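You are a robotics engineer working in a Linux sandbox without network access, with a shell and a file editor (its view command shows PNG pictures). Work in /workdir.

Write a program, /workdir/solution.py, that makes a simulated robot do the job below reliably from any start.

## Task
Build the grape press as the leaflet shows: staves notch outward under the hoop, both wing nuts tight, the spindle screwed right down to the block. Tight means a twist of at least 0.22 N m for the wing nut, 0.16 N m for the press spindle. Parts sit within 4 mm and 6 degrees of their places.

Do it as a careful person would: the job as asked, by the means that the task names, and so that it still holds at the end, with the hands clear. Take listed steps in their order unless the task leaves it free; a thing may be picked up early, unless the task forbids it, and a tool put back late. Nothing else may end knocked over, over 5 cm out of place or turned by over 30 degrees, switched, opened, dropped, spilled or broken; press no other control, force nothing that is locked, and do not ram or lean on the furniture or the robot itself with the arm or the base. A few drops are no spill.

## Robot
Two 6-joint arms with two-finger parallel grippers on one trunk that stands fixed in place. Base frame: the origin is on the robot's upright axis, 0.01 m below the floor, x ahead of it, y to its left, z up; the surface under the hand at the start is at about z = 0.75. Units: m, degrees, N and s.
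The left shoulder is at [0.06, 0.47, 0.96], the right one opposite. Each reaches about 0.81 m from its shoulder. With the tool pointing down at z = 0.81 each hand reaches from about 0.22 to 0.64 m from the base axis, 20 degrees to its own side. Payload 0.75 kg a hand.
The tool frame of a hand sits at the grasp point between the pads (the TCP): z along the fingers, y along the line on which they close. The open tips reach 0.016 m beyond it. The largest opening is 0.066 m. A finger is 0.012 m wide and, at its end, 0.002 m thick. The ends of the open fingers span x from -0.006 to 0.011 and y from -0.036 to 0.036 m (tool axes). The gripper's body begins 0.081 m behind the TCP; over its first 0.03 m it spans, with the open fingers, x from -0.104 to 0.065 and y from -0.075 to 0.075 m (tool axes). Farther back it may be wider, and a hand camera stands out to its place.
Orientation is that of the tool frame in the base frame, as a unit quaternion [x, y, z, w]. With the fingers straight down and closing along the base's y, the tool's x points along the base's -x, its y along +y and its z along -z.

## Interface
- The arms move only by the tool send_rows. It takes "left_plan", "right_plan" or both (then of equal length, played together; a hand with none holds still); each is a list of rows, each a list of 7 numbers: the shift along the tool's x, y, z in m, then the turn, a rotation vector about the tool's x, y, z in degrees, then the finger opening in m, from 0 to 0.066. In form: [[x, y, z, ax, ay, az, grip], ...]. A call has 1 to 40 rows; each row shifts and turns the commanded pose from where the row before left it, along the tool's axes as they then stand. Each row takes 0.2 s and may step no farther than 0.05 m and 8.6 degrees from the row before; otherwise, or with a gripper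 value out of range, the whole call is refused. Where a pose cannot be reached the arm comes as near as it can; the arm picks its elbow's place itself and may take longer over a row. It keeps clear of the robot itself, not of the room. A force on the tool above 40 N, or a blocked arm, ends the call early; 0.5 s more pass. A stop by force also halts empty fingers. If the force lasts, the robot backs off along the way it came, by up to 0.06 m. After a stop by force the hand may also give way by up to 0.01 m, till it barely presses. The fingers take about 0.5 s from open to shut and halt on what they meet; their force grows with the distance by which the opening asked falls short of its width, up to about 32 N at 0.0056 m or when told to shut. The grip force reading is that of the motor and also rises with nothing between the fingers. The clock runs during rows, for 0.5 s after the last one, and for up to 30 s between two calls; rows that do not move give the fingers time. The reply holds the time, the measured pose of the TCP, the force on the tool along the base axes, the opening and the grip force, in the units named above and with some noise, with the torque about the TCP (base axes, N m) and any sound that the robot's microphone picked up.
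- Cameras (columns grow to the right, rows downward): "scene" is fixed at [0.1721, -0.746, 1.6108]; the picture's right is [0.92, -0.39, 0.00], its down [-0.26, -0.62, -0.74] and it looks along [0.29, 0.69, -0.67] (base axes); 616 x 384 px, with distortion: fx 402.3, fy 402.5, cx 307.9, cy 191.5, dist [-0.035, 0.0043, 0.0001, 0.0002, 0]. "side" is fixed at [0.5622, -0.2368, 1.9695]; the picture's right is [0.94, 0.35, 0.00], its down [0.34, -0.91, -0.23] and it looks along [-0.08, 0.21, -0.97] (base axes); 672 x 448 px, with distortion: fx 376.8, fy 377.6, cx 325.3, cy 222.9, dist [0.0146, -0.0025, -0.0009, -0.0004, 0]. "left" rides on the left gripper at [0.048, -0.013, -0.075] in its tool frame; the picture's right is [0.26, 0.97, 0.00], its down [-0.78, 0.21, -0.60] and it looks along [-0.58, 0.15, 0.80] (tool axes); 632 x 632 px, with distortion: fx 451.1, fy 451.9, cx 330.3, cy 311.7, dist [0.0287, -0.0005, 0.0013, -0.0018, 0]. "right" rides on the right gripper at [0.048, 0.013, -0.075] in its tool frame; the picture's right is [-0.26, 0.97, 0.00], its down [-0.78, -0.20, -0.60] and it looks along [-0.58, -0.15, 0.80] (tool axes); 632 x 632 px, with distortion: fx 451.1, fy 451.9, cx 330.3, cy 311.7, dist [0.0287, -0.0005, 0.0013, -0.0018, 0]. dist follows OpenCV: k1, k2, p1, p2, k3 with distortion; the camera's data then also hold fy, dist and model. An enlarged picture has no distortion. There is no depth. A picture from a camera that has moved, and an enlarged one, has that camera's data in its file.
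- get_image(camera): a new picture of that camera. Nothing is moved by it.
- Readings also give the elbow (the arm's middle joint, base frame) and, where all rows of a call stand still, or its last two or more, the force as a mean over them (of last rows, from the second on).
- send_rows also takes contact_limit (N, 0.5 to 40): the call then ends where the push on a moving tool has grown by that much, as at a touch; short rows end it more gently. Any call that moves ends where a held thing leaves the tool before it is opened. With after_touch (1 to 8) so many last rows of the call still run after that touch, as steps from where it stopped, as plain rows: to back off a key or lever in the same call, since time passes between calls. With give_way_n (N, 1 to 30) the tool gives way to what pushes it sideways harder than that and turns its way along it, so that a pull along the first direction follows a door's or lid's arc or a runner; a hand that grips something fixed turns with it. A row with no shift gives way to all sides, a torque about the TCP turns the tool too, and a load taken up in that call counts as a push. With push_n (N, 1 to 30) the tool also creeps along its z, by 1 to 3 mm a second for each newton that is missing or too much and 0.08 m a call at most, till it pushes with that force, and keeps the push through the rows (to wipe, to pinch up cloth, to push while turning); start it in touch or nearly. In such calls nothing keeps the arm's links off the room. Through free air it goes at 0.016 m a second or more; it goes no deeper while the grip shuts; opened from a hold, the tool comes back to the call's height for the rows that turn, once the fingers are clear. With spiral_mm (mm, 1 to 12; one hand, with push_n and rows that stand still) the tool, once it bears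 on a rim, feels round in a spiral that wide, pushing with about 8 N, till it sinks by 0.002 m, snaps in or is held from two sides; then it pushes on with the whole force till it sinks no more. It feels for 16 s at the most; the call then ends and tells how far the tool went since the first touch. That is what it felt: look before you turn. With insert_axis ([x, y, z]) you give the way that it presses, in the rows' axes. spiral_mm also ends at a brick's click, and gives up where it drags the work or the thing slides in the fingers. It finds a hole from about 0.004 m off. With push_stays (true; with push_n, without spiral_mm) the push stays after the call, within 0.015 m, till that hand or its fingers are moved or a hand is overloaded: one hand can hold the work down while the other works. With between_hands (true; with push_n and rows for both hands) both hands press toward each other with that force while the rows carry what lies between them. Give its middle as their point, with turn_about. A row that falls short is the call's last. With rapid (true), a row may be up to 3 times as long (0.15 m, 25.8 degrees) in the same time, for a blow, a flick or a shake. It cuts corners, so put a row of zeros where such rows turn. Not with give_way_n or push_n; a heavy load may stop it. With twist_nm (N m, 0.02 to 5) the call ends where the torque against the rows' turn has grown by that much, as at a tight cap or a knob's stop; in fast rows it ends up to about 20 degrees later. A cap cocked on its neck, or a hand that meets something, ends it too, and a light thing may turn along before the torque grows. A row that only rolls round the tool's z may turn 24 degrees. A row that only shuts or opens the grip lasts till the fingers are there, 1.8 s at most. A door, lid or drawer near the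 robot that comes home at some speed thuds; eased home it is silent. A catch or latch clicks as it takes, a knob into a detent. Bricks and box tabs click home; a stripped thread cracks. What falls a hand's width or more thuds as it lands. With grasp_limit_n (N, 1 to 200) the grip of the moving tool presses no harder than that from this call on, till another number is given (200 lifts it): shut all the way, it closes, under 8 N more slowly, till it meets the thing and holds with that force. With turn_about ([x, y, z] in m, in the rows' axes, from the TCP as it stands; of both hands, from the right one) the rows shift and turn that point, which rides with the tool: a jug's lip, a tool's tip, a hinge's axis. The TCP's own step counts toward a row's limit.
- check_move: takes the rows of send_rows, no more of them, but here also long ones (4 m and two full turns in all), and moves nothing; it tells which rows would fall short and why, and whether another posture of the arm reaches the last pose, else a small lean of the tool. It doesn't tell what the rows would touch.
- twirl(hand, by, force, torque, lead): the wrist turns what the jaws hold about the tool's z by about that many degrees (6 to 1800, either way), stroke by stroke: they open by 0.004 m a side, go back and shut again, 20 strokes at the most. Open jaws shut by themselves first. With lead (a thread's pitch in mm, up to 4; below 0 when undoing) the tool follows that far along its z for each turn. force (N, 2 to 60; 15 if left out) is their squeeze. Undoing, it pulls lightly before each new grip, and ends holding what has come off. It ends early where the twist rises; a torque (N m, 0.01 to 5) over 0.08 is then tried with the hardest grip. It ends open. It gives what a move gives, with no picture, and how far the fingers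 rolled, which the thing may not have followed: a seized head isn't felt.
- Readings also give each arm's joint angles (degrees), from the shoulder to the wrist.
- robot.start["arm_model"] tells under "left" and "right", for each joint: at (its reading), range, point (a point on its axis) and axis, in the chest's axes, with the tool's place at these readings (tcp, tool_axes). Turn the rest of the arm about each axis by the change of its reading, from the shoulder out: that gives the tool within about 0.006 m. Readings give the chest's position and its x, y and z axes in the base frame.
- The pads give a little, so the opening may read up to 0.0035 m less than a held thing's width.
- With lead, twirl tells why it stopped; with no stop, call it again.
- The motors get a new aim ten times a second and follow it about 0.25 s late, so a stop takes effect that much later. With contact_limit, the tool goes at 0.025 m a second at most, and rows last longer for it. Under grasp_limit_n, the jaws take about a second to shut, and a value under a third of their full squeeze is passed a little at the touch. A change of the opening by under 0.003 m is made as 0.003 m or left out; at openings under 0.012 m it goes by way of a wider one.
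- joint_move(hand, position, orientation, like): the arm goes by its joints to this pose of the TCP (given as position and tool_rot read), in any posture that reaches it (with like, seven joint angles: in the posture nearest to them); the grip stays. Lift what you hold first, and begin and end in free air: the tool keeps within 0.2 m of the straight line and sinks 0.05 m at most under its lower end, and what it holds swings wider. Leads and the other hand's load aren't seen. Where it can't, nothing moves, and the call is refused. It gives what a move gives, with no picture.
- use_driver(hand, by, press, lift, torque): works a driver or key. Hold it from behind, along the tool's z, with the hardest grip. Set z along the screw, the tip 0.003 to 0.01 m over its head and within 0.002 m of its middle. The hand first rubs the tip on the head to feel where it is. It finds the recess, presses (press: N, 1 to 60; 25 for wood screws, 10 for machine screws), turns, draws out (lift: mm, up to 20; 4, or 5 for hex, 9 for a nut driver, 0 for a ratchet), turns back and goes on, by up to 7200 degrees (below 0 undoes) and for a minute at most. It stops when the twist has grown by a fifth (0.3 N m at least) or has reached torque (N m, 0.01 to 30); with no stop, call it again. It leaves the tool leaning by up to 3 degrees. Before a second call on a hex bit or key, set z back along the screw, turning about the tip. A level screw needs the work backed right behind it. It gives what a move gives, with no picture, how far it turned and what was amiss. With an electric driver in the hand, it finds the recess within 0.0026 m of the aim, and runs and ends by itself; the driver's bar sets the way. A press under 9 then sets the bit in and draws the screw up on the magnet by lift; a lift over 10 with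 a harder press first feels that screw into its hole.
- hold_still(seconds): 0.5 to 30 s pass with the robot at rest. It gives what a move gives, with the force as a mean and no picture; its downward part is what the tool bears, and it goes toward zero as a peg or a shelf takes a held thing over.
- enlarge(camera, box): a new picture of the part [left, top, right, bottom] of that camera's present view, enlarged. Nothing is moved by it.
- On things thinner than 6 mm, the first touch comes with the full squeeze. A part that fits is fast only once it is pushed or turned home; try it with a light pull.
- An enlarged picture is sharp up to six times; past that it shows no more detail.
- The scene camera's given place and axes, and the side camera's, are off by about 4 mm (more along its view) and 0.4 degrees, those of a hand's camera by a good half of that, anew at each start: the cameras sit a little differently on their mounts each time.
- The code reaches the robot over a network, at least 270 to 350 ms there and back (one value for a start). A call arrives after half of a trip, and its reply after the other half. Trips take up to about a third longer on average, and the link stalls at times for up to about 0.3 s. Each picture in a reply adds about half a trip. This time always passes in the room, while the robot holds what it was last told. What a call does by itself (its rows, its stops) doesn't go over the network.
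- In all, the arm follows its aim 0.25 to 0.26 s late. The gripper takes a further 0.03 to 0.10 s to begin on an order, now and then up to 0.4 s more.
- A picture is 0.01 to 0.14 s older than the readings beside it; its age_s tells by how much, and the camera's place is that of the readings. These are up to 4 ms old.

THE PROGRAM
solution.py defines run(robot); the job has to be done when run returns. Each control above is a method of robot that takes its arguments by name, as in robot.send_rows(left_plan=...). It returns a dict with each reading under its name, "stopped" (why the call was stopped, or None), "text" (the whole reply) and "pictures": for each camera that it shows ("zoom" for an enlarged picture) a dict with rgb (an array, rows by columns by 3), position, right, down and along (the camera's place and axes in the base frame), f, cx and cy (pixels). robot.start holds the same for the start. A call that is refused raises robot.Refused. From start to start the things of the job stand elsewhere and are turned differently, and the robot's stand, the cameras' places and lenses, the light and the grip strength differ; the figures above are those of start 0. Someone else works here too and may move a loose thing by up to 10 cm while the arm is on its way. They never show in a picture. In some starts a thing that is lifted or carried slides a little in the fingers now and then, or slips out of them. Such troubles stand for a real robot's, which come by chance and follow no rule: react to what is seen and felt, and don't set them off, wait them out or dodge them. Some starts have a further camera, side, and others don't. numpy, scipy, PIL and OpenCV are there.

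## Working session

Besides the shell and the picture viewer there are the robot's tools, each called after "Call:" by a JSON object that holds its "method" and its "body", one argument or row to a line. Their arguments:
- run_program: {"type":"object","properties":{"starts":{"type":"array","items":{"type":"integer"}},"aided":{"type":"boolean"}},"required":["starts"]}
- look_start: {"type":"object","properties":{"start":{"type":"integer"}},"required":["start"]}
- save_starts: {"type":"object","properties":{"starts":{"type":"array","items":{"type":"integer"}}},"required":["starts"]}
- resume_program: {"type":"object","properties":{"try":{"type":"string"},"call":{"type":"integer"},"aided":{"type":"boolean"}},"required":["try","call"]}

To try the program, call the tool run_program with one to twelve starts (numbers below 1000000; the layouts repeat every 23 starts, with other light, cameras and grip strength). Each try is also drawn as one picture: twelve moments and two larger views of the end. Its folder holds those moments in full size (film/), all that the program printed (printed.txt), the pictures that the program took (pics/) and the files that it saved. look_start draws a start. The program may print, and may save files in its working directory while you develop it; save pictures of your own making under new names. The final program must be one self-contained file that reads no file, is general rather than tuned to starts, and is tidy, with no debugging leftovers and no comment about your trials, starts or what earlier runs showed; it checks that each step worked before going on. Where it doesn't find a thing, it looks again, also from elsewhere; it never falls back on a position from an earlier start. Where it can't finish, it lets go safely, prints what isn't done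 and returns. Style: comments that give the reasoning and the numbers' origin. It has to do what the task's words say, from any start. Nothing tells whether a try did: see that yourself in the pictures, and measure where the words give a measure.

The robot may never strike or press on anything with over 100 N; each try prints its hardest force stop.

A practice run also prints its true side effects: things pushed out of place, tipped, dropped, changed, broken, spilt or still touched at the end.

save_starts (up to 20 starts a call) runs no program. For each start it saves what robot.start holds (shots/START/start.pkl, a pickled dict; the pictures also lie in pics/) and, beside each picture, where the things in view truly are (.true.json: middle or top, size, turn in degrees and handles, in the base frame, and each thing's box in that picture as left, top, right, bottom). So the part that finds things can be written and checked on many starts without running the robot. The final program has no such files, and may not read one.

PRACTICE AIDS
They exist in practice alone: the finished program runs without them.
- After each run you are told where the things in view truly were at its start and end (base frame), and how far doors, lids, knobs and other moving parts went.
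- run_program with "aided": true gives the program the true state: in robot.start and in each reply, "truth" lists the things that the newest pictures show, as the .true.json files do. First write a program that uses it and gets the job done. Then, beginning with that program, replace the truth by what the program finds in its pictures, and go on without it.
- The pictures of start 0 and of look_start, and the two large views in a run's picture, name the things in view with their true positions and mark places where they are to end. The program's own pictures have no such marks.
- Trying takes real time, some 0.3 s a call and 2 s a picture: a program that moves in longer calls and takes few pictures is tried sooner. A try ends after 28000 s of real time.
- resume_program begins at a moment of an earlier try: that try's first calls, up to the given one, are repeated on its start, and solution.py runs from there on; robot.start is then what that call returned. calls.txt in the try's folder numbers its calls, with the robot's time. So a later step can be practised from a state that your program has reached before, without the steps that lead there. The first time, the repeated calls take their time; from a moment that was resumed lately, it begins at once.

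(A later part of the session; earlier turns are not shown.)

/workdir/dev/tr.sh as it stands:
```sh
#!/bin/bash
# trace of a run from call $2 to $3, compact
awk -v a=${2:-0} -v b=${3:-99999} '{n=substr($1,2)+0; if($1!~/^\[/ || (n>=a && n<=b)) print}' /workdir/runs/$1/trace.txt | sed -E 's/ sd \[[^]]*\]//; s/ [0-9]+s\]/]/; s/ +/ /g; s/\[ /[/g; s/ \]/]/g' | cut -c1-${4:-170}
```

Call:
{"method": "run_program", "body": {
  "starts": [7,10,14,16,19,21,23],
  "aided": true
}}

```text
start 7: the program ran to its end; ended at 1960 s after 1016 calls; force stops 0; side effects: none; picture: runs/043_start7/film.png
truly, at the start (base frame, m): oak stave middle [0.451, 0.487, 0.781], turned 104.0 degrees; oak stave middle [0.49, 0.352, 0.781], turned 179.0 degrees; oak stave middle [0.49, 0.287, 0.781], turned 179.0 degrees; oak stave middle [0.489, 0.234, 0.781], turned -179.0 degrees; oak stave middle [0.686, 0.447, 0.781], turned 121.0 degrees; oak stave middle [0.58, 0.351, 0.781], turned 179.0 degrees; oak stave middle [0.58, 0.286, 0.781], turned 179.0 degrees; oak stave middle [0.687, 0.114, 0.781], turned -120.0 degrees; iron hoop middle [0.714, 0.331, 0.74], turned 103.0 degrees; pressing plate middle [0.314, -0.241, 0.754], turned -77.0 degrees; pressing block middle [0.507, -0.231, 0.776], turned 133.0 degrees; press beam middle [0.647, -0.303, 0.744], turned -86.0 degrees; wing nut middle [0.403, -0.327, 0.745], turned -109.0 degrees; wing nut middle [0.418, -0.442, 0.745], turned -54.0 degrees; press spindle middle [0.54, -0.342, 0.75], turned 134.0 degrees
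truly, at the end (base frame, m): oak stave middle [0.585, 0.009, 0.817], turned -1.0 degrees; oak stave middle [0.571, 0.047, 0.817], turned 45.0 degrees; oak stave middle [0.492, -0.029, 0.817], turned -135.0 degrees; oak stave middle [0.476, 0.009, 0.817], turned -179.0 degrees; oak stave middle [0.532, 0.064, 0.817], turned 89.0 degrees; oak stave middle [0.531, -0.045, 0.817], turned -91.0 degrees; oak stave middle [0.493, 0.048, 0.817], turned 135.0 degrees; oak stave middle [0.57, -0.03, 0.817], turned -46.0 degrees; iron hoop middle [0.532, 0.01, 0.858], turned 91.0 degrees; pressing plate middle [0.533, 0.011, 0.808], turned 178.0 degrees; pressing block middle [0.534, 0.012, 0.842], turned -54.0 degrees; press beam middle [0.531, 0.01, 0.909], turned -91.0 degrees; wing nut middle [0.533, 0.114, 0.934], turned 88.0 degrees; wing nut middle [0.53, -0.096, 0.934], turned -19.0 degrees; press spindle middle [0.694, 0.052, 0.751], turned 21.0 degrees
lost oak stave 154
lost oak stave 310
lost iron hoop 610
lost iron hoop 634
lost pressing block 697
lost press beam 759
lost wing nut 815
lost wing nut 857
lost wing nut 882
lost press spindle 950
gave up 1014 dev: not found on the table
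The press is built.

start 10: the program ran to its end; ended at 2194 s after 1076 calls; force stops 0; side effects: none; picture: runs/043_start10/film.png
truly, at the start (base frame, m): oak stave middle [0.334, 0.328, 0.783], turned -74.0 degrees; oak stave middle [0.495, 0.38, 0.783], turned 174.0 degrees; oak stave middle [0.408, 0.4, 0.783], turned -131.0 degrees; oak stave middle [0.34, 0.232, 0.783], turned -130.0 degrees; oak stave middle [0.504, 0.527, 0.783], turned 97.0 degrees; oak stave middle [0.585, 0.371, 0.783], turned 174.0 degrees; oak stave middle [0.578, 0.307, 0.783], turned 174.0 degrees; oak stave middle [0.469, 0.187, 0.783], turned 59.0 degrees; iron hoop middle [0.732, 0.341, 0.742], turned -20.0 degrees; pressing plate middle [0.238, -0.28, 0.756], turned -28.0 degrees; pressing block middle [0.507, -0.147, 0.778], turned -17.0 degrees; press beam middle [0.644, -0.286, 0.746], turned 151.0 degrees; wing nut middle [0.368, -0.264, 0.747], turned -60.0 degrees; wing nut middle [0.41, -0.372, 0.747], turned 50.0 degrees; press spindle middle [0.462, -0.236, 0.752], turned 23.0 degrees
truly, at the end (base frame, m): oak stave middle [0.549, 0.07, 0.819], turned 40.0 degrees; oak stave middle [0.541, -0.007, 0.819], turned -52.0 degrees; oak stave middle [0.473, 0.076, 0.819], turned 129.0 degrees; oak stave middle [0.452, 0.041, 0.819], turned 173.0 degrees; oak stave middle [0.561, 0.03, 0.819], turned -6.0 degrees; oak stave middle [0.512, 0.089, 0.819], turned 85.0 degrees; oak stave middle [0.464, 0.0, 0.819], turned -142.0 degrees; oak stave middle [0.501, -0.02, 0.819], turned -96.0 degrees; iron hoop middle [0.507, 0.034, 0.86], turned 84.0 degrees; pressing plate middle [0.507, 0.033, 0.81], turned -172.0 degrees; pressing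 block middle [0.507, 0.033, 0.844], turned -107.0 degrees; press beam middle [0.507, 0.035, 0.911], turned -96.0 degrees; wing nut middle [0.516, 0.14, 0.937], turned 120.0 degrees; wing nut middle [0.496, -0.069, 0.936], turned -26.0 degrees; press spindle middle [0.507, 0.035, 0.939], turned 4.0 degrees
lost pressing plate 136
lost oak stave 236
lost oak stave 252
lost oak stave 268
lost oak stave 452
lost oak stave 475
lost iron hoop 718
lost pressing block 805
lost press beam 831
lost wing nut 888
lost wing nut 914
lost wing nut 971
lost press spindle 1031
The press is built.

start 14: the program ran to its end; ended at 2093 s after 1170 calls; force stops 0; side effects: none; picture: runs/043_start14/film.png
truly, at the start (base frame, m): oak stave middle [0.622, 0.363, 0.792], turned 23.0 degrees; oak stave middle [0.457, 0.31, 0.792], turned -19.0 degrees; oak stave middle [0.366, 0.226, 0.792], turned -21.0 degrees; oak stave middle [0.397, 0.072, 0.792], turned 169.0 degrees; oak stave middle [0.58, 0.35, 0.792], turned 176.0 degrees; oak stave middle [0.576, 0.285, 0.792], turned 176.0 degrees; oak stave middle [0.572, 0.221, 0.792], turned 176.0 degrees; oak stave middle [0.644, 0.062, 0.792], turned 66.0 degrees; iron hoop middle [0.722, 0.248, 0.752], turned 7.0 degrees; pressing plate middle [0.311, -0.179, 0.765], turned 165.0 degrees; pressing block middle [0.522, -0.276, 0.787], turned 52.0 degrees; press beam middle [0.689, -0.394, 0.756], turned 37.0 degrees; wing nut middle [0.382, -0.393, 0.756], turned -115.0 degrees; wing nut middle [0.308, -0.37, 0.756], turned 6.0 degrees; press spindle middle [0.487, -0.385, 0.762], turned -151.0 degrees; copper coil middle [0.521, 0.998, 0.806], turned -94.0 degrees
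truly, at the end (base frame, m): oak stave middle [0.546, -0.095, 0.828], turned -49.0 degrees; oak stave middle [0.473, -0.012, 0.828], turned 132.0 degrees; oak stave middle [0.506, -0.108, 0.828], turned -94.0 degrees; oak stave middle [0.455, -0.05, 0.828], turned 176.0 degrees; oak stave middle [0.469, -0.09, 0.828], turned -139.0 degrees; oak stave middle [0.551, -0.017, 0.828], turned 41.0 degrees; oak stave middle [0.564, -0.057, 0.828], turned -4.0 degrees; oak stave middle [0.513, 0.0, 0.828], turned 86.0 degrees; iron hoop middle [0.509, -0.054, 0.869], turned -93.0 degrees; pressing plate middle [0.512, -0.053, 0.819], turned -170.0 degrees; pressing block middle [0.513, -0.053, 0.853], turned -36.0 degrees; press beam middle [0.51, -0.053, 0.921], turned 86.0 degrees; wing nut middle [0.503, -0.158, 0.946], turned 132.0 degrees; wing nut middle [0.516, 0.051, 0.946], turned 92.0 degrees; press spindle middle [0.51, -0.053, 0.949], turned -82.0 degrees
lost oak stave 473
lost oak stave 692
lost iron hoop 804
lost pressing block 893
lost press beam 953
lost wing nut 1056
lost press spindle 1116
The press is built.

start 16: the program ran to its end; ended at 1666 s after 888 calls; force stops 0; side effects: none; picture: runs/043_start16/film.png
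truly, at the start (base frame, m): oak stave middle [0.411, 0.344, 0.787], turned 64.0 degrees; oak stave middle [0.404, 0.167, 0.787], turned -156.0 degrees; oak stave middle [0.452, 0.209, 0.787], turned 180.0 degrees; oak stave middle [0.333, 0.173, 0.787], turned -57.0 degrees; oak stave middle [0.573, 0.431, 0.787], turned 101.0 degrees; oak stave middle [0.542, 0.274, 0.787], turned 180.0 degrees; oak stave middle [0.542, 0.209, 0.787], turned 180.0 degrees; oak stave middle [0.541, 0.144, 0.787], turned 180.0 degrees; iron hoop middle [0.674, 0.266, 0.746], turned 16.0 degrees; pressing plate middle [0.293, -0.061, 0.76], turned -70.0 degrees; pressing block middle [0.553, -0.265, 0.782], turned -14.0 degrees; press beam middle [0.66, -0.426, 0.75], turned -50.0 degrees; wing nut middle [0.331, -0.243, 0.751], turned 45.0 degrees; wing nut middle [0.41, -0.374, 0.751], turned -100.0 degrees; press spindle middle [0.473, -0.298, 0.757], turned -32.0 degrees
truly, at the end (base frame, m): oak stave middle [0.457, -0.03, 0.823], turned 135.0 degrees; oak stave middle [0.496, -0.014, 0.823], turned 90.0 degrees; oak stave middle [0.551, -0.069, 0.823], turned 0.0 degrees; oak stave middle [0.496, -0.123, 0.823], turned -90.0 degrees; oak stave middle [0.535, -0.03, 0.823], turned 45.0 degrees; oak stave middle [0.457, -0.107, 0.823], turned -135.0 degrees; oak stave middle [0.534, -0.108, 0.823], turned -46.0 degrees; oak stave middle [0.441, -0.069, 0.823], turned 180.0 degrees; iron hoop middle [0.498, -0.069, 0.864], turned 90.0 degrees; pressing plate middle [0.495, -0.07, 0.814], turned 167.0 degrees; pressing block middle [0.495, -0.069, 0.848], turned -15.0 degrees; press beam middle [0.496, -0.068, 0.915], turned 90.0 degrees; wing nut middle [0.496, 0.036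, 0.941], turned 170.0 degrees; wing nut middle [0.495, -0.174, 0.94], turned 117.0 degrees; press spindle middle [0.491, -0.055, 0.956], turned -109.0 degrees
lost iron hoop 547
lost pressing block 608
lost pressing block 634
lost press beam 662
lost wing nut 780
lost press spindle 840
The press is built.

start 19: the program ran to its end; ended at 1998 s after 1034 calls; force stops 0; side effects: none; picture: runs/043_start19/film.png
truly, at the start (base frame, m): oak stave middle [0.316, 0.378, 0.79], turned -34.0 degrees; oak stave middle [0.318, 0.243, 0.79], turned 168.0 degrees; oak stave middle [0.454, 0.177, 0.79], turned -21.0 degrees; oak stave middle [0.341, 0.09, 0.79], turned 103.0 degrees; oak stave middle [0.514, 0.481, 0.79], turned 134.0 degrees; oak stave middle [0.574, 0.293, 0.79], turned -176.0 degrees; oak stave middle [0.578, 0.228, 0.79], turned -176.0 degrees; oak stave middle [0.583, 0.163, 0.79], turned -176.0 degrees; iron hoop middle [0.67, 0.248, 0.75], turned 3.0 degrees; pressing plate middle [0.408, -0.267, 0.763], turned 99.0 degrees; pressing block middle [0.646, -0.267, 0.785], turned 129.0 degrees; press beam middle [0.76, -0.452, 0.754], turned -138.0 degrees; wing nut middle [0.318, -0.352, 0.754], turned -165.0 degrees; wing nut middle [0.395, -0.394, 0.754], turned -47.0 degrees; press spindle middle [0.593, -0.435, 0.76], turned -72.0 degrees
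truly, at the end (base frame, m): 
lost oak stave 335
lost oak stave 503
lost iron hoop 599
lost pressing block 682
lost pressing block 737
lost press beam 796
lost wing nut 856
gave up 977 no hand can get at the wing nut
lost press spindle 992
The press is built.

start 21: the program ran to its end; ended at 1596 s after 813 calls; force stops 0; side effects: none; picture: runs/043_start21/film.png
truly, at the start (base frame, m): oak stave middle [0.416, 0.451, 0.796], turned 177.0 degrees; oak stave middle [0.455, 0.329, 0.796], turned -179.0 degrees; oak stave middle [0.457, 0.264, 0.796], turned -179.0 degrees; oak stave middle [0.33, 0.089, 0.796], turned -1.0 degrees; oak stave middle [0.603, 0.469, 0.796], turned 87.0 degrees; oak stave middle [0.545, 0.331, 0.796], turned -179.0 degrees; oak stave middle [0.547, 0.266, 0.796], turned -179.0 degrees; oak stave middle [0.548, 0.201, 0.796], turned -179.0 degrees; iron hoop middle [0.715, 0.305, 0.755], turned 3.0 degrees; pressing plate middle [0.646, -0.116, 0.769], turned 78.0 degrees; pressing block middle [0.626, -0.287, 0.791], turned -3.0 degrees; press beam middle [0.647, -0.458, 0.759], turned 75.0 degrees; wing nut middle [0.279, -0.313, 0.76], turned -10.0 degrees; wing nut middle [0.342, -0.382, 0.76], turned 89.0 degrees; press spindle middle [0.527, -0.335, 0.766], turned 60.0 degrees
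truly, at the end (base frame, m): oak stave middle [0.453, -0.014, 0.832], turned -179.0 degrees; oak stave middle [0.562, -0.011, 0.832], turned 2.0 degrees; oak stave middle [0.469, -0.052, 0.832], turned -134.0 degrees; oak stave middle [0.507, 0.043, 0.832], turned 91.0 degrees; oak stave middle [0.547, -0.05, 0.832], turned -44.0 degrees; oak stave middle [0.545, 0.027, 0.832], turned 46.0 degrees; oak stave middle [0.508, -0.067, 0.832], turned -89.0 degrees; oak stave middle [0.467, 0.026, 0.832], turned 136.0 degrees; iron hoop middle [0.507, -0.012, 0.872], turned 92.0 degrees; pressing plate middle [0.507, -0.009, 0.823], turned 62.0 degrees; pressing block middle [0.507, -0.009, 0.857], turned 6.0 degrees; press beam middle [0.621, -0.181, 0.766], turned 47.0 degrees; wing nut middle [0.279, -0.313, 0.76], turned -10.0 degrees; wing nut middle [0.342, -0.382, 0.76], turned 89.0 degrees; press spindle middle [0.513, -0.323, 0.766], turned 124.0 degrees
lost oak stave 150
lost iron hoop 615
lost pressing block 704
lost press beam 799
Stopped: no hand can get at the press beam. Not done: the beam, the wing nuts, the spindle.

start 23: the program ran to its end; ended at 1867 s after 946 calls; force stops 0; side effects: none; picture: runs/043_start23/film.png
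truly, at the start (base frame, m): oak stave middle [0.668, 0.441, 0.781], turned -146.0 degrees; oak stave middle [0.524, 0.338, 0.781], turned 177.0 degrees; oak stave middle [0.521, 0.273, 0.781], turned 177.0 degrees; oak stave middle [0.434, 0.174, 0.781], turned 55.0 degrees; oak stave middle [0.793, 0.438, 0.781], turned 73.0 degrees; oak stave middle [0.614, 0.333, 0.781], turned 177.0 degrees; oak stave middle [0.611, 0.269, 0.781], turned 177.0 degrees; oak stave middle [0.715, 0.155, 0.781], turned 56.0 degrees; iron hoop middle [0.74, 0.3, 0.74], turned -82.0 degrees; pressing plate middle [0.372, -0.111, 0.754], turned -65.0 degrees; pressing block middle [0.576, -0.237, 0.776], turned -65.0 degrees; press beam middle [0.688, -0.384, 0.744], turned -85.0 degrees; wing nut middle [0.35, -0.294, 0.745], turned 141.0 degrees; wing nut middle [0.448, -0.355, 0.745], turned 139.0 degrees; press spindle middle [0.552, -0.341, 0.75], turned -140.0 degrees
truly, at the end (base frame, m): oak stave middle [0.511, -0.043, 0.817], turned -138.0 degrees; oak stave middle [0.592, 0.03, 0.817], turned 42.0 degrees; oak stave middle [0.554, 0.048, 0.817], turned 87.0 degrees; oak stave middle [0.588, -0.047, 0.817], turned -48.0 degrees; oak stave middle [0.496, -0.003, 0.817], turned 177.0 degrees; oak stave middle [0.514, 0.035, 0.817], turned 132.0 degrees; oak stave middle [0.548, -0.062, 0.817], turned -93.0 degrees; oak stave middle [0.606, -0.009, 0.817], turned -3.0 degrees; iron hoop middle [0.552, -0.007, 0.857], turned -93.0 degrees; pressing plate middle [0.552, -0.004, 0.808], turned -49.0 degrees; pressing block middle [0.552, -0.004, 0.842], turned -76.0 degrees; press beam middle [0.658, -0.398, 0.751], turned -82.0 degrees; wing nut middle [0.35, -0.294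, 0.745], turned 141.0 degrees; wing nut middle [0.448, -0.355, 0.745], turned 139.0 degrees; press spindle middle [0.525, -0.347, 0.751], turned -164.0 degrees
lost oak stave 197
lost oak stave 295
lost oak stave 360
lost oak stave 497
lost iron hoop 737
lost pressing block 808
lost pressing block 840
lost press beam 906
lost press beam 932
Stopped: no hand can get at the press beam. Not done: the beam, the wing nuts, the spindle.
```

```bash
cd /workdir && ls runs | tail -12 && cat dev/sum.sh && wc -l src/*.py
```

```text
041_start15
041_start17
041_start5
041_start8
042_start4
043_start10
043_start14
043_start16
043_start19
043_start21
043_start23
043_start7
#!/bin/bash
/workdir/dev/tr.sh $1 ${2:-0} ${3:-99999} 200 | grep -E "TAKE|put |LOST|FOUND|SLIDE|DROP|GAVE|ASIDE|END|START|!" | sed -E '/FOUND/!s/\(\[.*//; s/oak stave/st/; s/send_rows stopped in//; s/; the comm.*//; s/ \(the readings.*//; s/TAKE //; s/(\.[0-9]{2})[0-9]+/\1/g' | cut -c1-130 | awk '/put True/{printf " >%s", $4; next} /passed its limit/{printf " F";next} {printf "\n%s", $0}'; echo
   376 src/p1_shapes.py
   341 src/p2_vision.py
   317 src/p3_arm.py
   378 src/p4_plan.py
   259 src/p5_find.py
   235 src/p6_job.py
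   150 src/p7_screw.py
   114 src/p8_run.py
  2170 total
```

```bash
cd /workdir && cat src/p1_shapes.py
```

```text
"""Build the grape press with two soft, roughly calibrated arms.

The plan follows the leaflet: plate, eight staves, hoop, block, beam, wing nuts, spindle.

* Every thing has a mesh, and is found by laying the mesh's outline on the edges in pictures.
* The press base is screwed down, so it serves as the calibration target: pictures of it tell
  how far each arm and camera truly is from its readings.
* Grasps are chosen so that both ends of a carry are in reach and clear of everything else.
  Where no such grasp exists, the part is set down on a free spot and taken anew.
* The press stands too far off for an upright tool, so threads are turned by swinging the
  leaning hand round the thread's axis, stroke by stroke.

Lengths are in mm and angles in degrees; only calls to the robot use metres. A pose is a 4 x 4
matrix. The sizes of the parts come from fitting these meshes to close pictures of them.
"""
import functools
import itertools
from collections import namedtuple

import cv2
import numpy as np
from numpy.linalg import inv, norm
from scipy.spatial.transform import Rotation

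X, Y, Z = np.eye(3)
ORIGIN = np.zeros(3)


class Trouble(Exception):
    """A step did not work; the text says which."""


class Lost(Trouble):
    """A thing is not where it was, or has slipped out of the fingers."""

    def __init__(self, thing):
        super().__init__(f'the {thing.kind.name} keeps getting lost')
        self.thing = thing


# ---------------------------------------------------------------------------------------------
# Poses. All helpers also take stacks of vectors or poses.
# ---------------------------------------------------------------------------------------------

def shift(by):
    by = np.asarray(by, float)
    pose = np.zeros(by.shape[:-1] + (4, 4)) + np.eye(4)
    pose[..., :3, 3] = by
    return pose


def turn(by, about=ORIGIN):
    """The pose that turns by a rotation vector about a point."""
    by = np.asarray(by, float)
    rot = Rotation.from_rotvec(by.reshape(-1, 3), degrees=True).as_matrix().reshape(by.shape + (3,))
    pose = shift(about - rot @ about)
    pose[..., :3, :3] = rot
    return pose


def yaw(angle, about=ORIGIN):
    return turn(np.multiply.outer(angle, Z), about)


def twist(six):
    """The pose for three shifts and a rotation vector."""
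    return shift(six[..., :3]) @ turn(six[..., 3:])


def untwist(pose):
    rot = Rotation.from_matrix(pose[..., :3, :3]).as_rotvec(degrees=True)
    return np.concatenate([pose[..., :3, 3], rot], -1)


def above(pose, height):
    return shift(height * Z) @ pose


def place_of(pose):
    return pose[..., :3, 3]


def apply(pose, points):
    points = np.asarray(points)
    offset = place_of(pose) if points.ndim == 1 else place_of(pose)[..., None, :]
    return points @ np.swapaxes(pose[..., :3, :3], -1, -2) + offset


def heading(vector):
    return np.degrees(np.arctan2(vector[..., 1], vector[..., 0]))


def lean(pose):
    """The angle between a pose's z and the vertical."""
    return np.degrees(np.arccos(np.clip(pose[..., 2, 2], -1, 1)))


def wrap(angle, period=360):
    return (angle + period / 2) % period - period / 2


# ---------------------------------------------------------------------------------------------
# Meshes (for seeing) and solids (for keeping clear)
# ---------------------------------------------------------------------------------------------

def lathe(profile, at=(0, 0), n=24):
    """A loft (a stack of rings of points) from (radius, height) pairs."""
    a = np.arange(n) * 2 * np.pi / n
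    grow = 1 + (np.pi / n) ** 2 / 3  # gives the polygon the circle's mean radius
    return np.array([np.c_[at[0] + grow * r * np.cos(a), at[1] + grow * r * np.sin(a), np.full(n, z)]
                     for r, z in profile])


def prism(corners, z0, z1):
    corners = np.array(corners, float)
    middle = 0 * corners + corners.mean(0)
    return np.array([np.c_[ring, np.full(len(ring), z)]
                     for ring, z in ((middle, z0), (corners, z0), (corners, z1), (middle, z1))])


def slab(corners, half_width):
    """A prism along y, from corners in x and z."""
    return prism(corners, -half_width, half_width)[..., [0, 2, 1]] * [1, -1, 1]


def cuboid(x0, x1, y0, y1, z0, z1):
    return prism([(x0, y0), (x1, y0), (x1, y1), (x0, y1)], z0, z1)


class Mesh:
    """Quads with their normals, and edges as (end, end, normal of one face, of the other)."""

    def __init__(self, lofts):
        quads, normals, edges = [], [], []
        for loft in lofts:
            beside = np.roll(loft, -1, 1)
            quad = np.stack([loft[:-1], beside[:-1], beside[1:], loft[1:]], 2)
            normal = np.cross(quad[:, :, 2] - quad[:, :, 0], quad[:, :, 3] - quad[:, :, 1])
            normal = np.where(normal.any(2, keepdims=True), normal, np.roll(normal, 1, 0))  # no area, no bend
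            normal /= norm(normal, axis=2, keepdims=True) + 1e-12
            quads.append(quad.reshape(-1, 4, 3))
            normals.append(normal.reshape(-1, 3))
            edges.append(np.stack([loft[1:-1], beside[1:-1], normal[:-1], normal[1:]], 2))
            edges.append(np.stack([beside[:-1], beside[1:], normal, np.roll(normal, -1, 1)], 2))
        self.quads, self.normals = np.concatenate(quads), np.concatenate(normals)
        self.edges = np.concatenate([edge.reshape(-1, 4, 3) for edge in edges])
        self.sharp = (self.edges[:, 2] * self.edges[:, 3]).sum(1) < 0.72  # bent by more than 44 degrees
        self.corners = np.unique(self.quads.reshape(-1, 3).round(2), axis=0)
        self.half = np.ptp(self.corners, axis=0) / 2
        self.middle = self.corners.min(0) + self.half
        self.radius = norm(self.corners - self.middle, axis=1).max()

    @functools.cache
    def dots(self, spacing):
        """Points all over the surface: of each cell of a grid, the outermost."""
        dots = []
        for a, b, c, d in self.quads:
            s = np.linspace(0, 1, int(2 * max(norm(b - a), norm(c - d)) / spacing) + 2)[:, None, None]
            t = np.linspace(0, 1, int(2 * max(norm(d - a), norm(c - b)) / spacing) + 2)[:, None]
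            dots.append(((a + s * (b - a)) * (1 - t) + (d + s * (c - d)) * t).reshape(-1, 3))
        dots = np.concatenate(dots)
        dots = dots[np.argsort(-norm(dots - self.middle, axis=1))]
        return dots[np.unique(np.round(dots / spacing).astype(int), axis=0, return_index=True)[1]]


def box(x0, x1, y0, y1, z0, z1):
    return 'box', np.float32([x0, y0, z0]), np.float32([x1, y1, z1]), None


def tube(r0, r1, z0, z1, y=0):
    """A tube along z; with r0 = 0, a cylinder."""
    return 'tube', np.float32([r0 or -r1, z0]), np.float32([r1, z1]), y


def distance(solid, x, y, z):
    """How far points are from a solid; below 0 inside it."""
    form, low, high, axis_y = solid
    coords = (x, y, z) if form == 'box' else (np.sqrt(x * x + (y - axis_y) ** 2), z)
    beyond = [np.maximum(a - c, c - b) for a, b, c in zip(low, high, coords)]
    return np.sqrt(sum(np.maximum(b, 0) ** 2 for b in beyond)) + np.minimum(np.max(beyond, 0), 0)


# ---------------------------------------------------------------------------------------------
# The things. Each has its origin under its middle when it stands as in the finished press.
# ---------------------------------------------------------------------------------------------

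# Heights above the table, in the press; its x points away from the spout, the posts lie on y.
BOARD_TOP, POCKET_FLOOR, TRAY_TOP, COLLAR_TOP, STUD_TOP = 29.2, 36, 53.6, 165.3, 192.4
POST_Y, STAVE_RADIUS = 105, 54.8
# Heights in the parts.
PLATE_THICK, PLATE_HIGH, STAVE_STEP, STAVE_HIGH, BLOCK_HIGH = 11.8, 41, 81, 95, 85.2
BEAM_THICK, BOSS_TOP, KNOB_FOOT, KNOB_TOP = 16, 22, 70.8, 82.9
NUT_LEAD_IN, SPINDLE_LEAD_IN = 2, 26  # so far they slide on before the thread takes
RACK_HIGH, HOLDER_HIGH, LEAFLET_HIGH = 18, 28.4, 268


def base_mesh():
    lofts = [cuboid(-85, 85, -130, 130, 1, BOARD_TOP), cuboid(-104.7, -80, -11, 11, BOARD_TOP, POCKET_FLOOR),
             lathe([(0, BOARD_TOP), (82, BOARD_TOP), (82, 45.8), (77.5, 45.8), (77.5, POCKET_FLOOR),
                    (67.9, POCKET_FLOOR), (67.9, TRAY_TOP), (62.1, TRAY_TOP), (62.1, POCKET_FLOOR),
                    (0, POCKET_FLOOR)], n=48)]
    # The pockets lie between a ring and an octagon, parted by wedges.
    corners = yaw(22.5 + 45 * np.arange(8))
    lofts.append(prism(apply(corners, 51.3 * X)[:, :2], POCKET_FLOOR, TRAY_TOP))
    wedge = prism([(50.4, -1.46), (61.9, -6.33), (61.9, 6.33), (50.4, 1.46)], POCKET_FLOOR, TRAY_TOP)
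    lofts += [wedge @ corner[:3, :3].T for corner in corners]
    for side in (-1, 1):
        lofts.append(lathe([(0, BOARD_TOP), (13, BOARD_TOP), (13, 36), (8, 36), (8, 161.5), (11.1, 161.5),
                            (11.1, COLLAR_TOP), (4.75, COLLAR_TOP), (4.75, STUD_TOP - 1),
                            (3.85, STUD_TOP), (0, STUD_TOP)], (0, side * POST_Y)))
        lofts.append(cuboid(-104.7, -80, side * 12.5 - 1.5, side * 12.5 + 1.5, BOARD_TOP, 41))
    return Mesh(lofts)


def stave_mesh():
    """Flat towards -x; rounded and notched at the top towards +x, which is to face outward."""
    def section(apex, radius):
        arc = [(apex - radius + np.sqrt(radius ** 2 - y ** 2), y) for y in np.linspace(-17.1, 17.1, 9)]
        return [(-7, 17.1), (-7, -17.1)] + arc
    return Mesh([np.concatenate([prism(section(7, 57), 1, STAVE_STEP)[:3],
                                 prism(section(1.15, 55), STAVE_STEP, STAVE_HIGH)[1:]])])


def hoop_mesh():
    wall = [(58.4, 0), (62.5, 0), (62.5, 14), (58.4, 14)]
    return Mesh([lathe(wall + wall[:2], n=48),
                 cuboid(62, 82.5, -3.9, 3.9, 0, 14), cuboid(-82.5, -62, -3.9, 3.9, 0, 14)])


def beam_mesh():
    boss = [(0, BEAM_THICK), (16, BEAM_THICK), (16, BOSS_TOP), (8.8, BOSS_TOP), (7.4, 20), (7.4, BEAM_THICK)]
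    hole = [(5.7, BEAM_THICK + 0.05), (5.6, BEAM_THICK + 0.05), (5.6, 0)]
    return Mesh([cuboid(-18, 18, -125, 125, 0, BEAM_THICK), lathe(boss),
                 lathe(hole, (0, POST_Y)), lathe(hole, (0, -POST_Y))])


def nut_mesh():
    wing = slab([(8.7, 3.6), (19.9, 10.4), (20.5, 11.4), (20.6, 22.4), (13.8, 22.5), (7.5, 12.4)], 2.2)
    return Mesh([lathe([(5.1, 0), (10.5, 0), (9, 12.7), (5.1, 12.7), (5.1, 0)]), wing, wing * [-1, -1, 1]])


def spindle_mesh():
    knob = lathe([(0, 68), (26.7, KNOB_FOOT), (26.7, KNOB_TOP), (0, 85.6)], n=48)
    knob[..., :2] *= (1 - 0.068 * (1 - np.cos(np.arange(48) * np.pi / 4)))[:, None]  # six lobes
    ridges = [(r, z + dz) for z in np.arange(7.4, 60, 6) for r, dz in ((5.5, -2.3), (7, -0.8), (7, 0.8), (5.5, 2.3))]
    return Mesh([knob, lathe([(0, 0), (5.5, 0), *ridges, (5.5, 59.1), (7, 60.6), (7, 69)], n=12)])


def grounded(mesh, pose):
    """A pose shifted so that the mesh lies on the plane z = 0, over the origin."""
    return shift(-np.r_[apply(pose, mesh.middle[2] * Z)[:2], apply(pose, mesh.corners)[:, 2].min()]) @ pose


class Kind:
    """What things of one kind share.

    period: the turn about z after which it looks the same (0 for round things).
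    tint: weights for the logarithms of red, green and blue that give about 1 more on it than on the table.
    pinches: where it can be taken; things without any are fixed.
    tips: the turns from upright that give the ways it can lie on the table.
    twins: the turns after which it looks nearly the same.
    """

    def __init__(self, name, mesh, solids, period=360, tint=None, pinches=(), tips=(ORIGIN,), twins=(), kg=0.04):
        self.name, self.mesh, self.solids, self.period = name, mesh, solids, period
        self.tint, self.pinches, self.kg = tint, pinches, kg
        self.dots = mesh.dots(8 if pinches else 20)
        self.few_dots = self.dots[::len(self.dots) // 40 + 1]
        self.twins = turn([ORIGIN, *twins], mesh.middle)
        self.rests = np.array([grounded(mesh, tip) for tip in turn(tips)])

    def slants(self):
        """The further ways it can lie where something props it, so many that its corners are 10 mm apart in them."""
        tips = (turn(np.outer(np.arange(0, 110, 2), Y))[:, None] @ yaw(np.arange(0, 360, 3))).reshape(-1, 4, 4)
        alike = (self.twins[:, None] @ yaw(np.arange(0, 360, self.period or 3))).reshape(-1, 4, 4)
        chosen, sizes = list(self.rests), self.mesh.half ** 2
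        for pose in chosen:
            ups, others = tips[:, None, 2, :3], (pose @ alike)[:, 2, :3]
            apart = ((ups - others) ** 2).sum(2) * sizes.sum() - np.cross(ups, others) ** 2 @ sizes
            tips = tips[apart.min(1) > 10 ** 2]
            if pose is chosen[-1] and len(tips):
                chosen.append(grounded(self.mesh, tips[0]))
        return chosen[len(self.rests):]


# The point between the fingertips, the line on which they close, the width there, how much less
# firm it is (as a cost for planning), and how far the fingertips go past the point.
Pinch = namedtuple('Pinch', 'point line width cost bite', defaults=(0, 0))


def across(height, width, angles, cost=0):
    """Pinches across the z axis."""
    return [Pinch(height * Z, apply(yaw(angle), X), width, cost) for angle in angles]


PALE, OCHRE, RED, GREY = (-2, 2, 2), (0, 7, -7), (3, -3, 0), (-3, -0.5, 3)
BASE = Kind('press base', base_mesh(),
            [box(-85, 85, -130, 130, 0, BOARD_TOP), box(-105, -80, -14, 14, BOARD_TOP, 41),
             tube(0, 82, 0, POCKET_FLOOR), tube(0, 48, 0, TRAY_TOP), tube(62, 68, 0, TRAY_TOP), tube(77, 82, 0, 46)]
            + [tube(0, r, z0, z1, y) for y in (-POST_Y, POST_Y)
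               for r, z0, z1 in ((8, 0, 162), (11, 161, COLLAR_TOP), (5, COLLAR_TOP, STUD_TOP))])
PLATE = Kind('pressing plate',
             Mesh([lathe([(0, 1.2), (45.3, 1.2), (45.3, PLATE_THICK), (12, PLATE_THICK), (12, 37.8),
                          (10.1, PLATE_HIGH), (0, PLATE_HIGH)], n=36)]),
             [tube(0, 45.3, 0, PLATE_THICK), tube(0, 12, 0, PLATE_HIGH)], 0, PALE,
             across(28, 24, range(0, 180, 15)))
STAVE = Kind('oak stave', stave_mesh(),
             [box(-7, 4.5, -17.1, 17.1, 0, STAVE_STEP), box(-7, 7, -10, 10, 0, STAVE_STEP),
              box(-7, 0.5, -17.1, 17.1, 0, STAVE_HIGH)], 360, OCHRE,
             [Pinch((-0.4, y, 73), X, 13.6) for y in (-9, 0, 9)] + [Pinch((-3, y, 88.5), X, 8) for y in (-6, 0, 6)]
             + [Pinch((x, 0, z), Y, 34.2, cost) for x, z, cost in ((-1.5, 74, 0), (2, 75, 1), (-4.3, 89, 0))]
             # From corner to corner, for pockets that no arm faces; and lower down, for a stave that has fallen.
             + [Pinch((-1.3, 0, 71), apply(yaw(angle), Y), 36, 8, 7) for angle in (-19, 19)]
             + [Pinch((-1.5, y, z), line, width, 4) for z in (12, 45)
                for y, line, width in ((0, Y, 34.2), (-9, X, 13.6), (9, X, 13.6))],
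             [ORIGIN, -90 * Y, 90 * Y, 90 * X, -90 * X], 180 * np.eye(3))
HOOP = Kind('iron hoop', hoop_mesh(),
            [tube(58.4, 62.5, 0, 14), box(62, 82.5, -3.9, 3.9, 0, 14), box(-82.5, -62, -3.9, 3.9, 0, 14)],
            180, GREY, [Pinch((side * x, 0, z), Y, 7.8, cost) for side in (-1, 1) for x, z, cost in ((73, 7, 0), (77, 9, 8))]
            + [Pinch(60.45 * way + 7 * Z, way, 4.1) for way in apply(yaw(np.arange(0, 360, 7.5)), X)], kg=0.2)
BLOCK = Kind('pressing block',
             Mesh([lathe([(0, 0), (22.8, 0), (22.8, 80.2), (21.1, 83.2), (14.1, 83.2), (14.1, BLOCK_HIGH),
                          (0, BLOCK_HIGH)], n=32)]),
             [tube(0, 22.8, 0, BLOCK_HIGH)], 0, OCHRE,
             across(68, 45.6, range(0, 180, 15)), [ORIGIN, 90 * X], [180 * X], 0.1)
BEAM = Kind('press beam', beam_mesh(),
            [box(-18, 18, -125, 125, 0, BEAM_THICK), tube(0, 16, 0, BOSS_TOP)], 180, RED,
            across(8, 36, [0]) + across(20.5, 32, range(15, 180, 15), 1), kg=0.3)
NUT = Kind('wing nut', nut_mesh(), [tube(0, 10, 0, 12.7), box(-20.6, 20.6, -2.2, 2.2, 8, 22.5)], 180, OCHRE,
           across(7, 19.4, [90]) + across(16, 41.2, [0], 12))
SPINDLE = Kind('press spindle', spindle_mesh(), [tube(0, 7, 0, 71), tube(0, 26.3, KNOB_FOOT, KNOB_TOP)], 60,
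               GREY, across(77, 52.6, [0, 60, 120]) + across(58, 14, range(0, 180, 20)) + across(42, 14, range(0, 180, 20))
               + [Pinch(apply(yaw(angle), (17, 0, 77)), Z, 14) for angle in range(0, 360, 30)],
               [75 * X, ORIGIN], [15 * Z, 30 * Z, 45 * Z], 0.1)
RACK_BARS = (-65, -53), (-37, 37), (53, 65)
RACK = Kind('stave rack', Mesh([cuboid(*span, -125, 125, 1, RACK_HIGH) for span in RACK_BARS]),
            [box(*span, -125, 125, 0, RACK_HIGH) for span in RACK_BARS], 180, PALE)
HOLDER = Kind('spindle holder',
              Mesh([cuboid(-22, 22, -30, 30, 1, HOLDER_HIGH),
                    lathe([(7.3, HOLDER_HIGH + 0.05), (7.2, HOLDER_HIGH + 0.05), (7.2, 1)])]),
              [tube(7.3, 22, 0, HOLDER_HIGH)] + [box(-22, 22, y, y + 22, 0, HOLDER_HIGH) for y in (-30, 8)],
              180, PALE)
LEAFLET = Kind('leaflet', Mesh([slab([(0, 0), (3, 0), (151, LEAFLET_HIGH), (148, LEAFLET_HIGH)], 211)]),
               [box(0.55 * z, 193, -211, 211, z, z + 27) for z in range(0, LEAFLET_HIGH, 27)])
# The robot's own platform, in the base frame, grown by the 13 mm that the cameras may misplace the table by.
STAND = Kind('platform', Mesh([cuboid(-220, 193, -613, 613, 700, 848)]), [box(-220, 193, -613, 613, 700, 848)])

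# In the order of searching: what is easy to see comes first and then misleads no more.
STOCK = {RACK: 1, HOOP: 1, PLATE: 1, BEAM: 1, HOLDER: 1, BLOCK: 1, NUT: 2, SPINDLE: 1, STAVE: 8}


class Thing:
    def __init__(self, kind, pose, seat=None):
        self.kind, self.pose = kind, pose
        self.seat = seat  # its pose in the finished press, once it is there

    @property
    def rests(self):
        """The way to rest that is meant for it and, if it is nearer to another, that one."""
        alike = self.kind.rests[:, None] @ yaw(np.arange(0, 360, self.kind.period or 3))
        likeness = alike[..., 2, :3] @ self.pose[2, :3]
        return [alike[k, likeness[k].argmax()] for k in np.unique([0, likeness.max(1).argmax()])]

    @property
    def loose(self):
        """How much less sure its height and lean are than those of a thing that rests flat."""
        return 1 if self.rests[-1][2, :3] @ self.pose[2, :3] > np.cos(np.radians(3)) else 8

    @property
    def body(self):
        return self.kind.mesh, self.pose

    @property
    def middle(self):
        return apply(self.pose, self.kind.mesh.middle)
```

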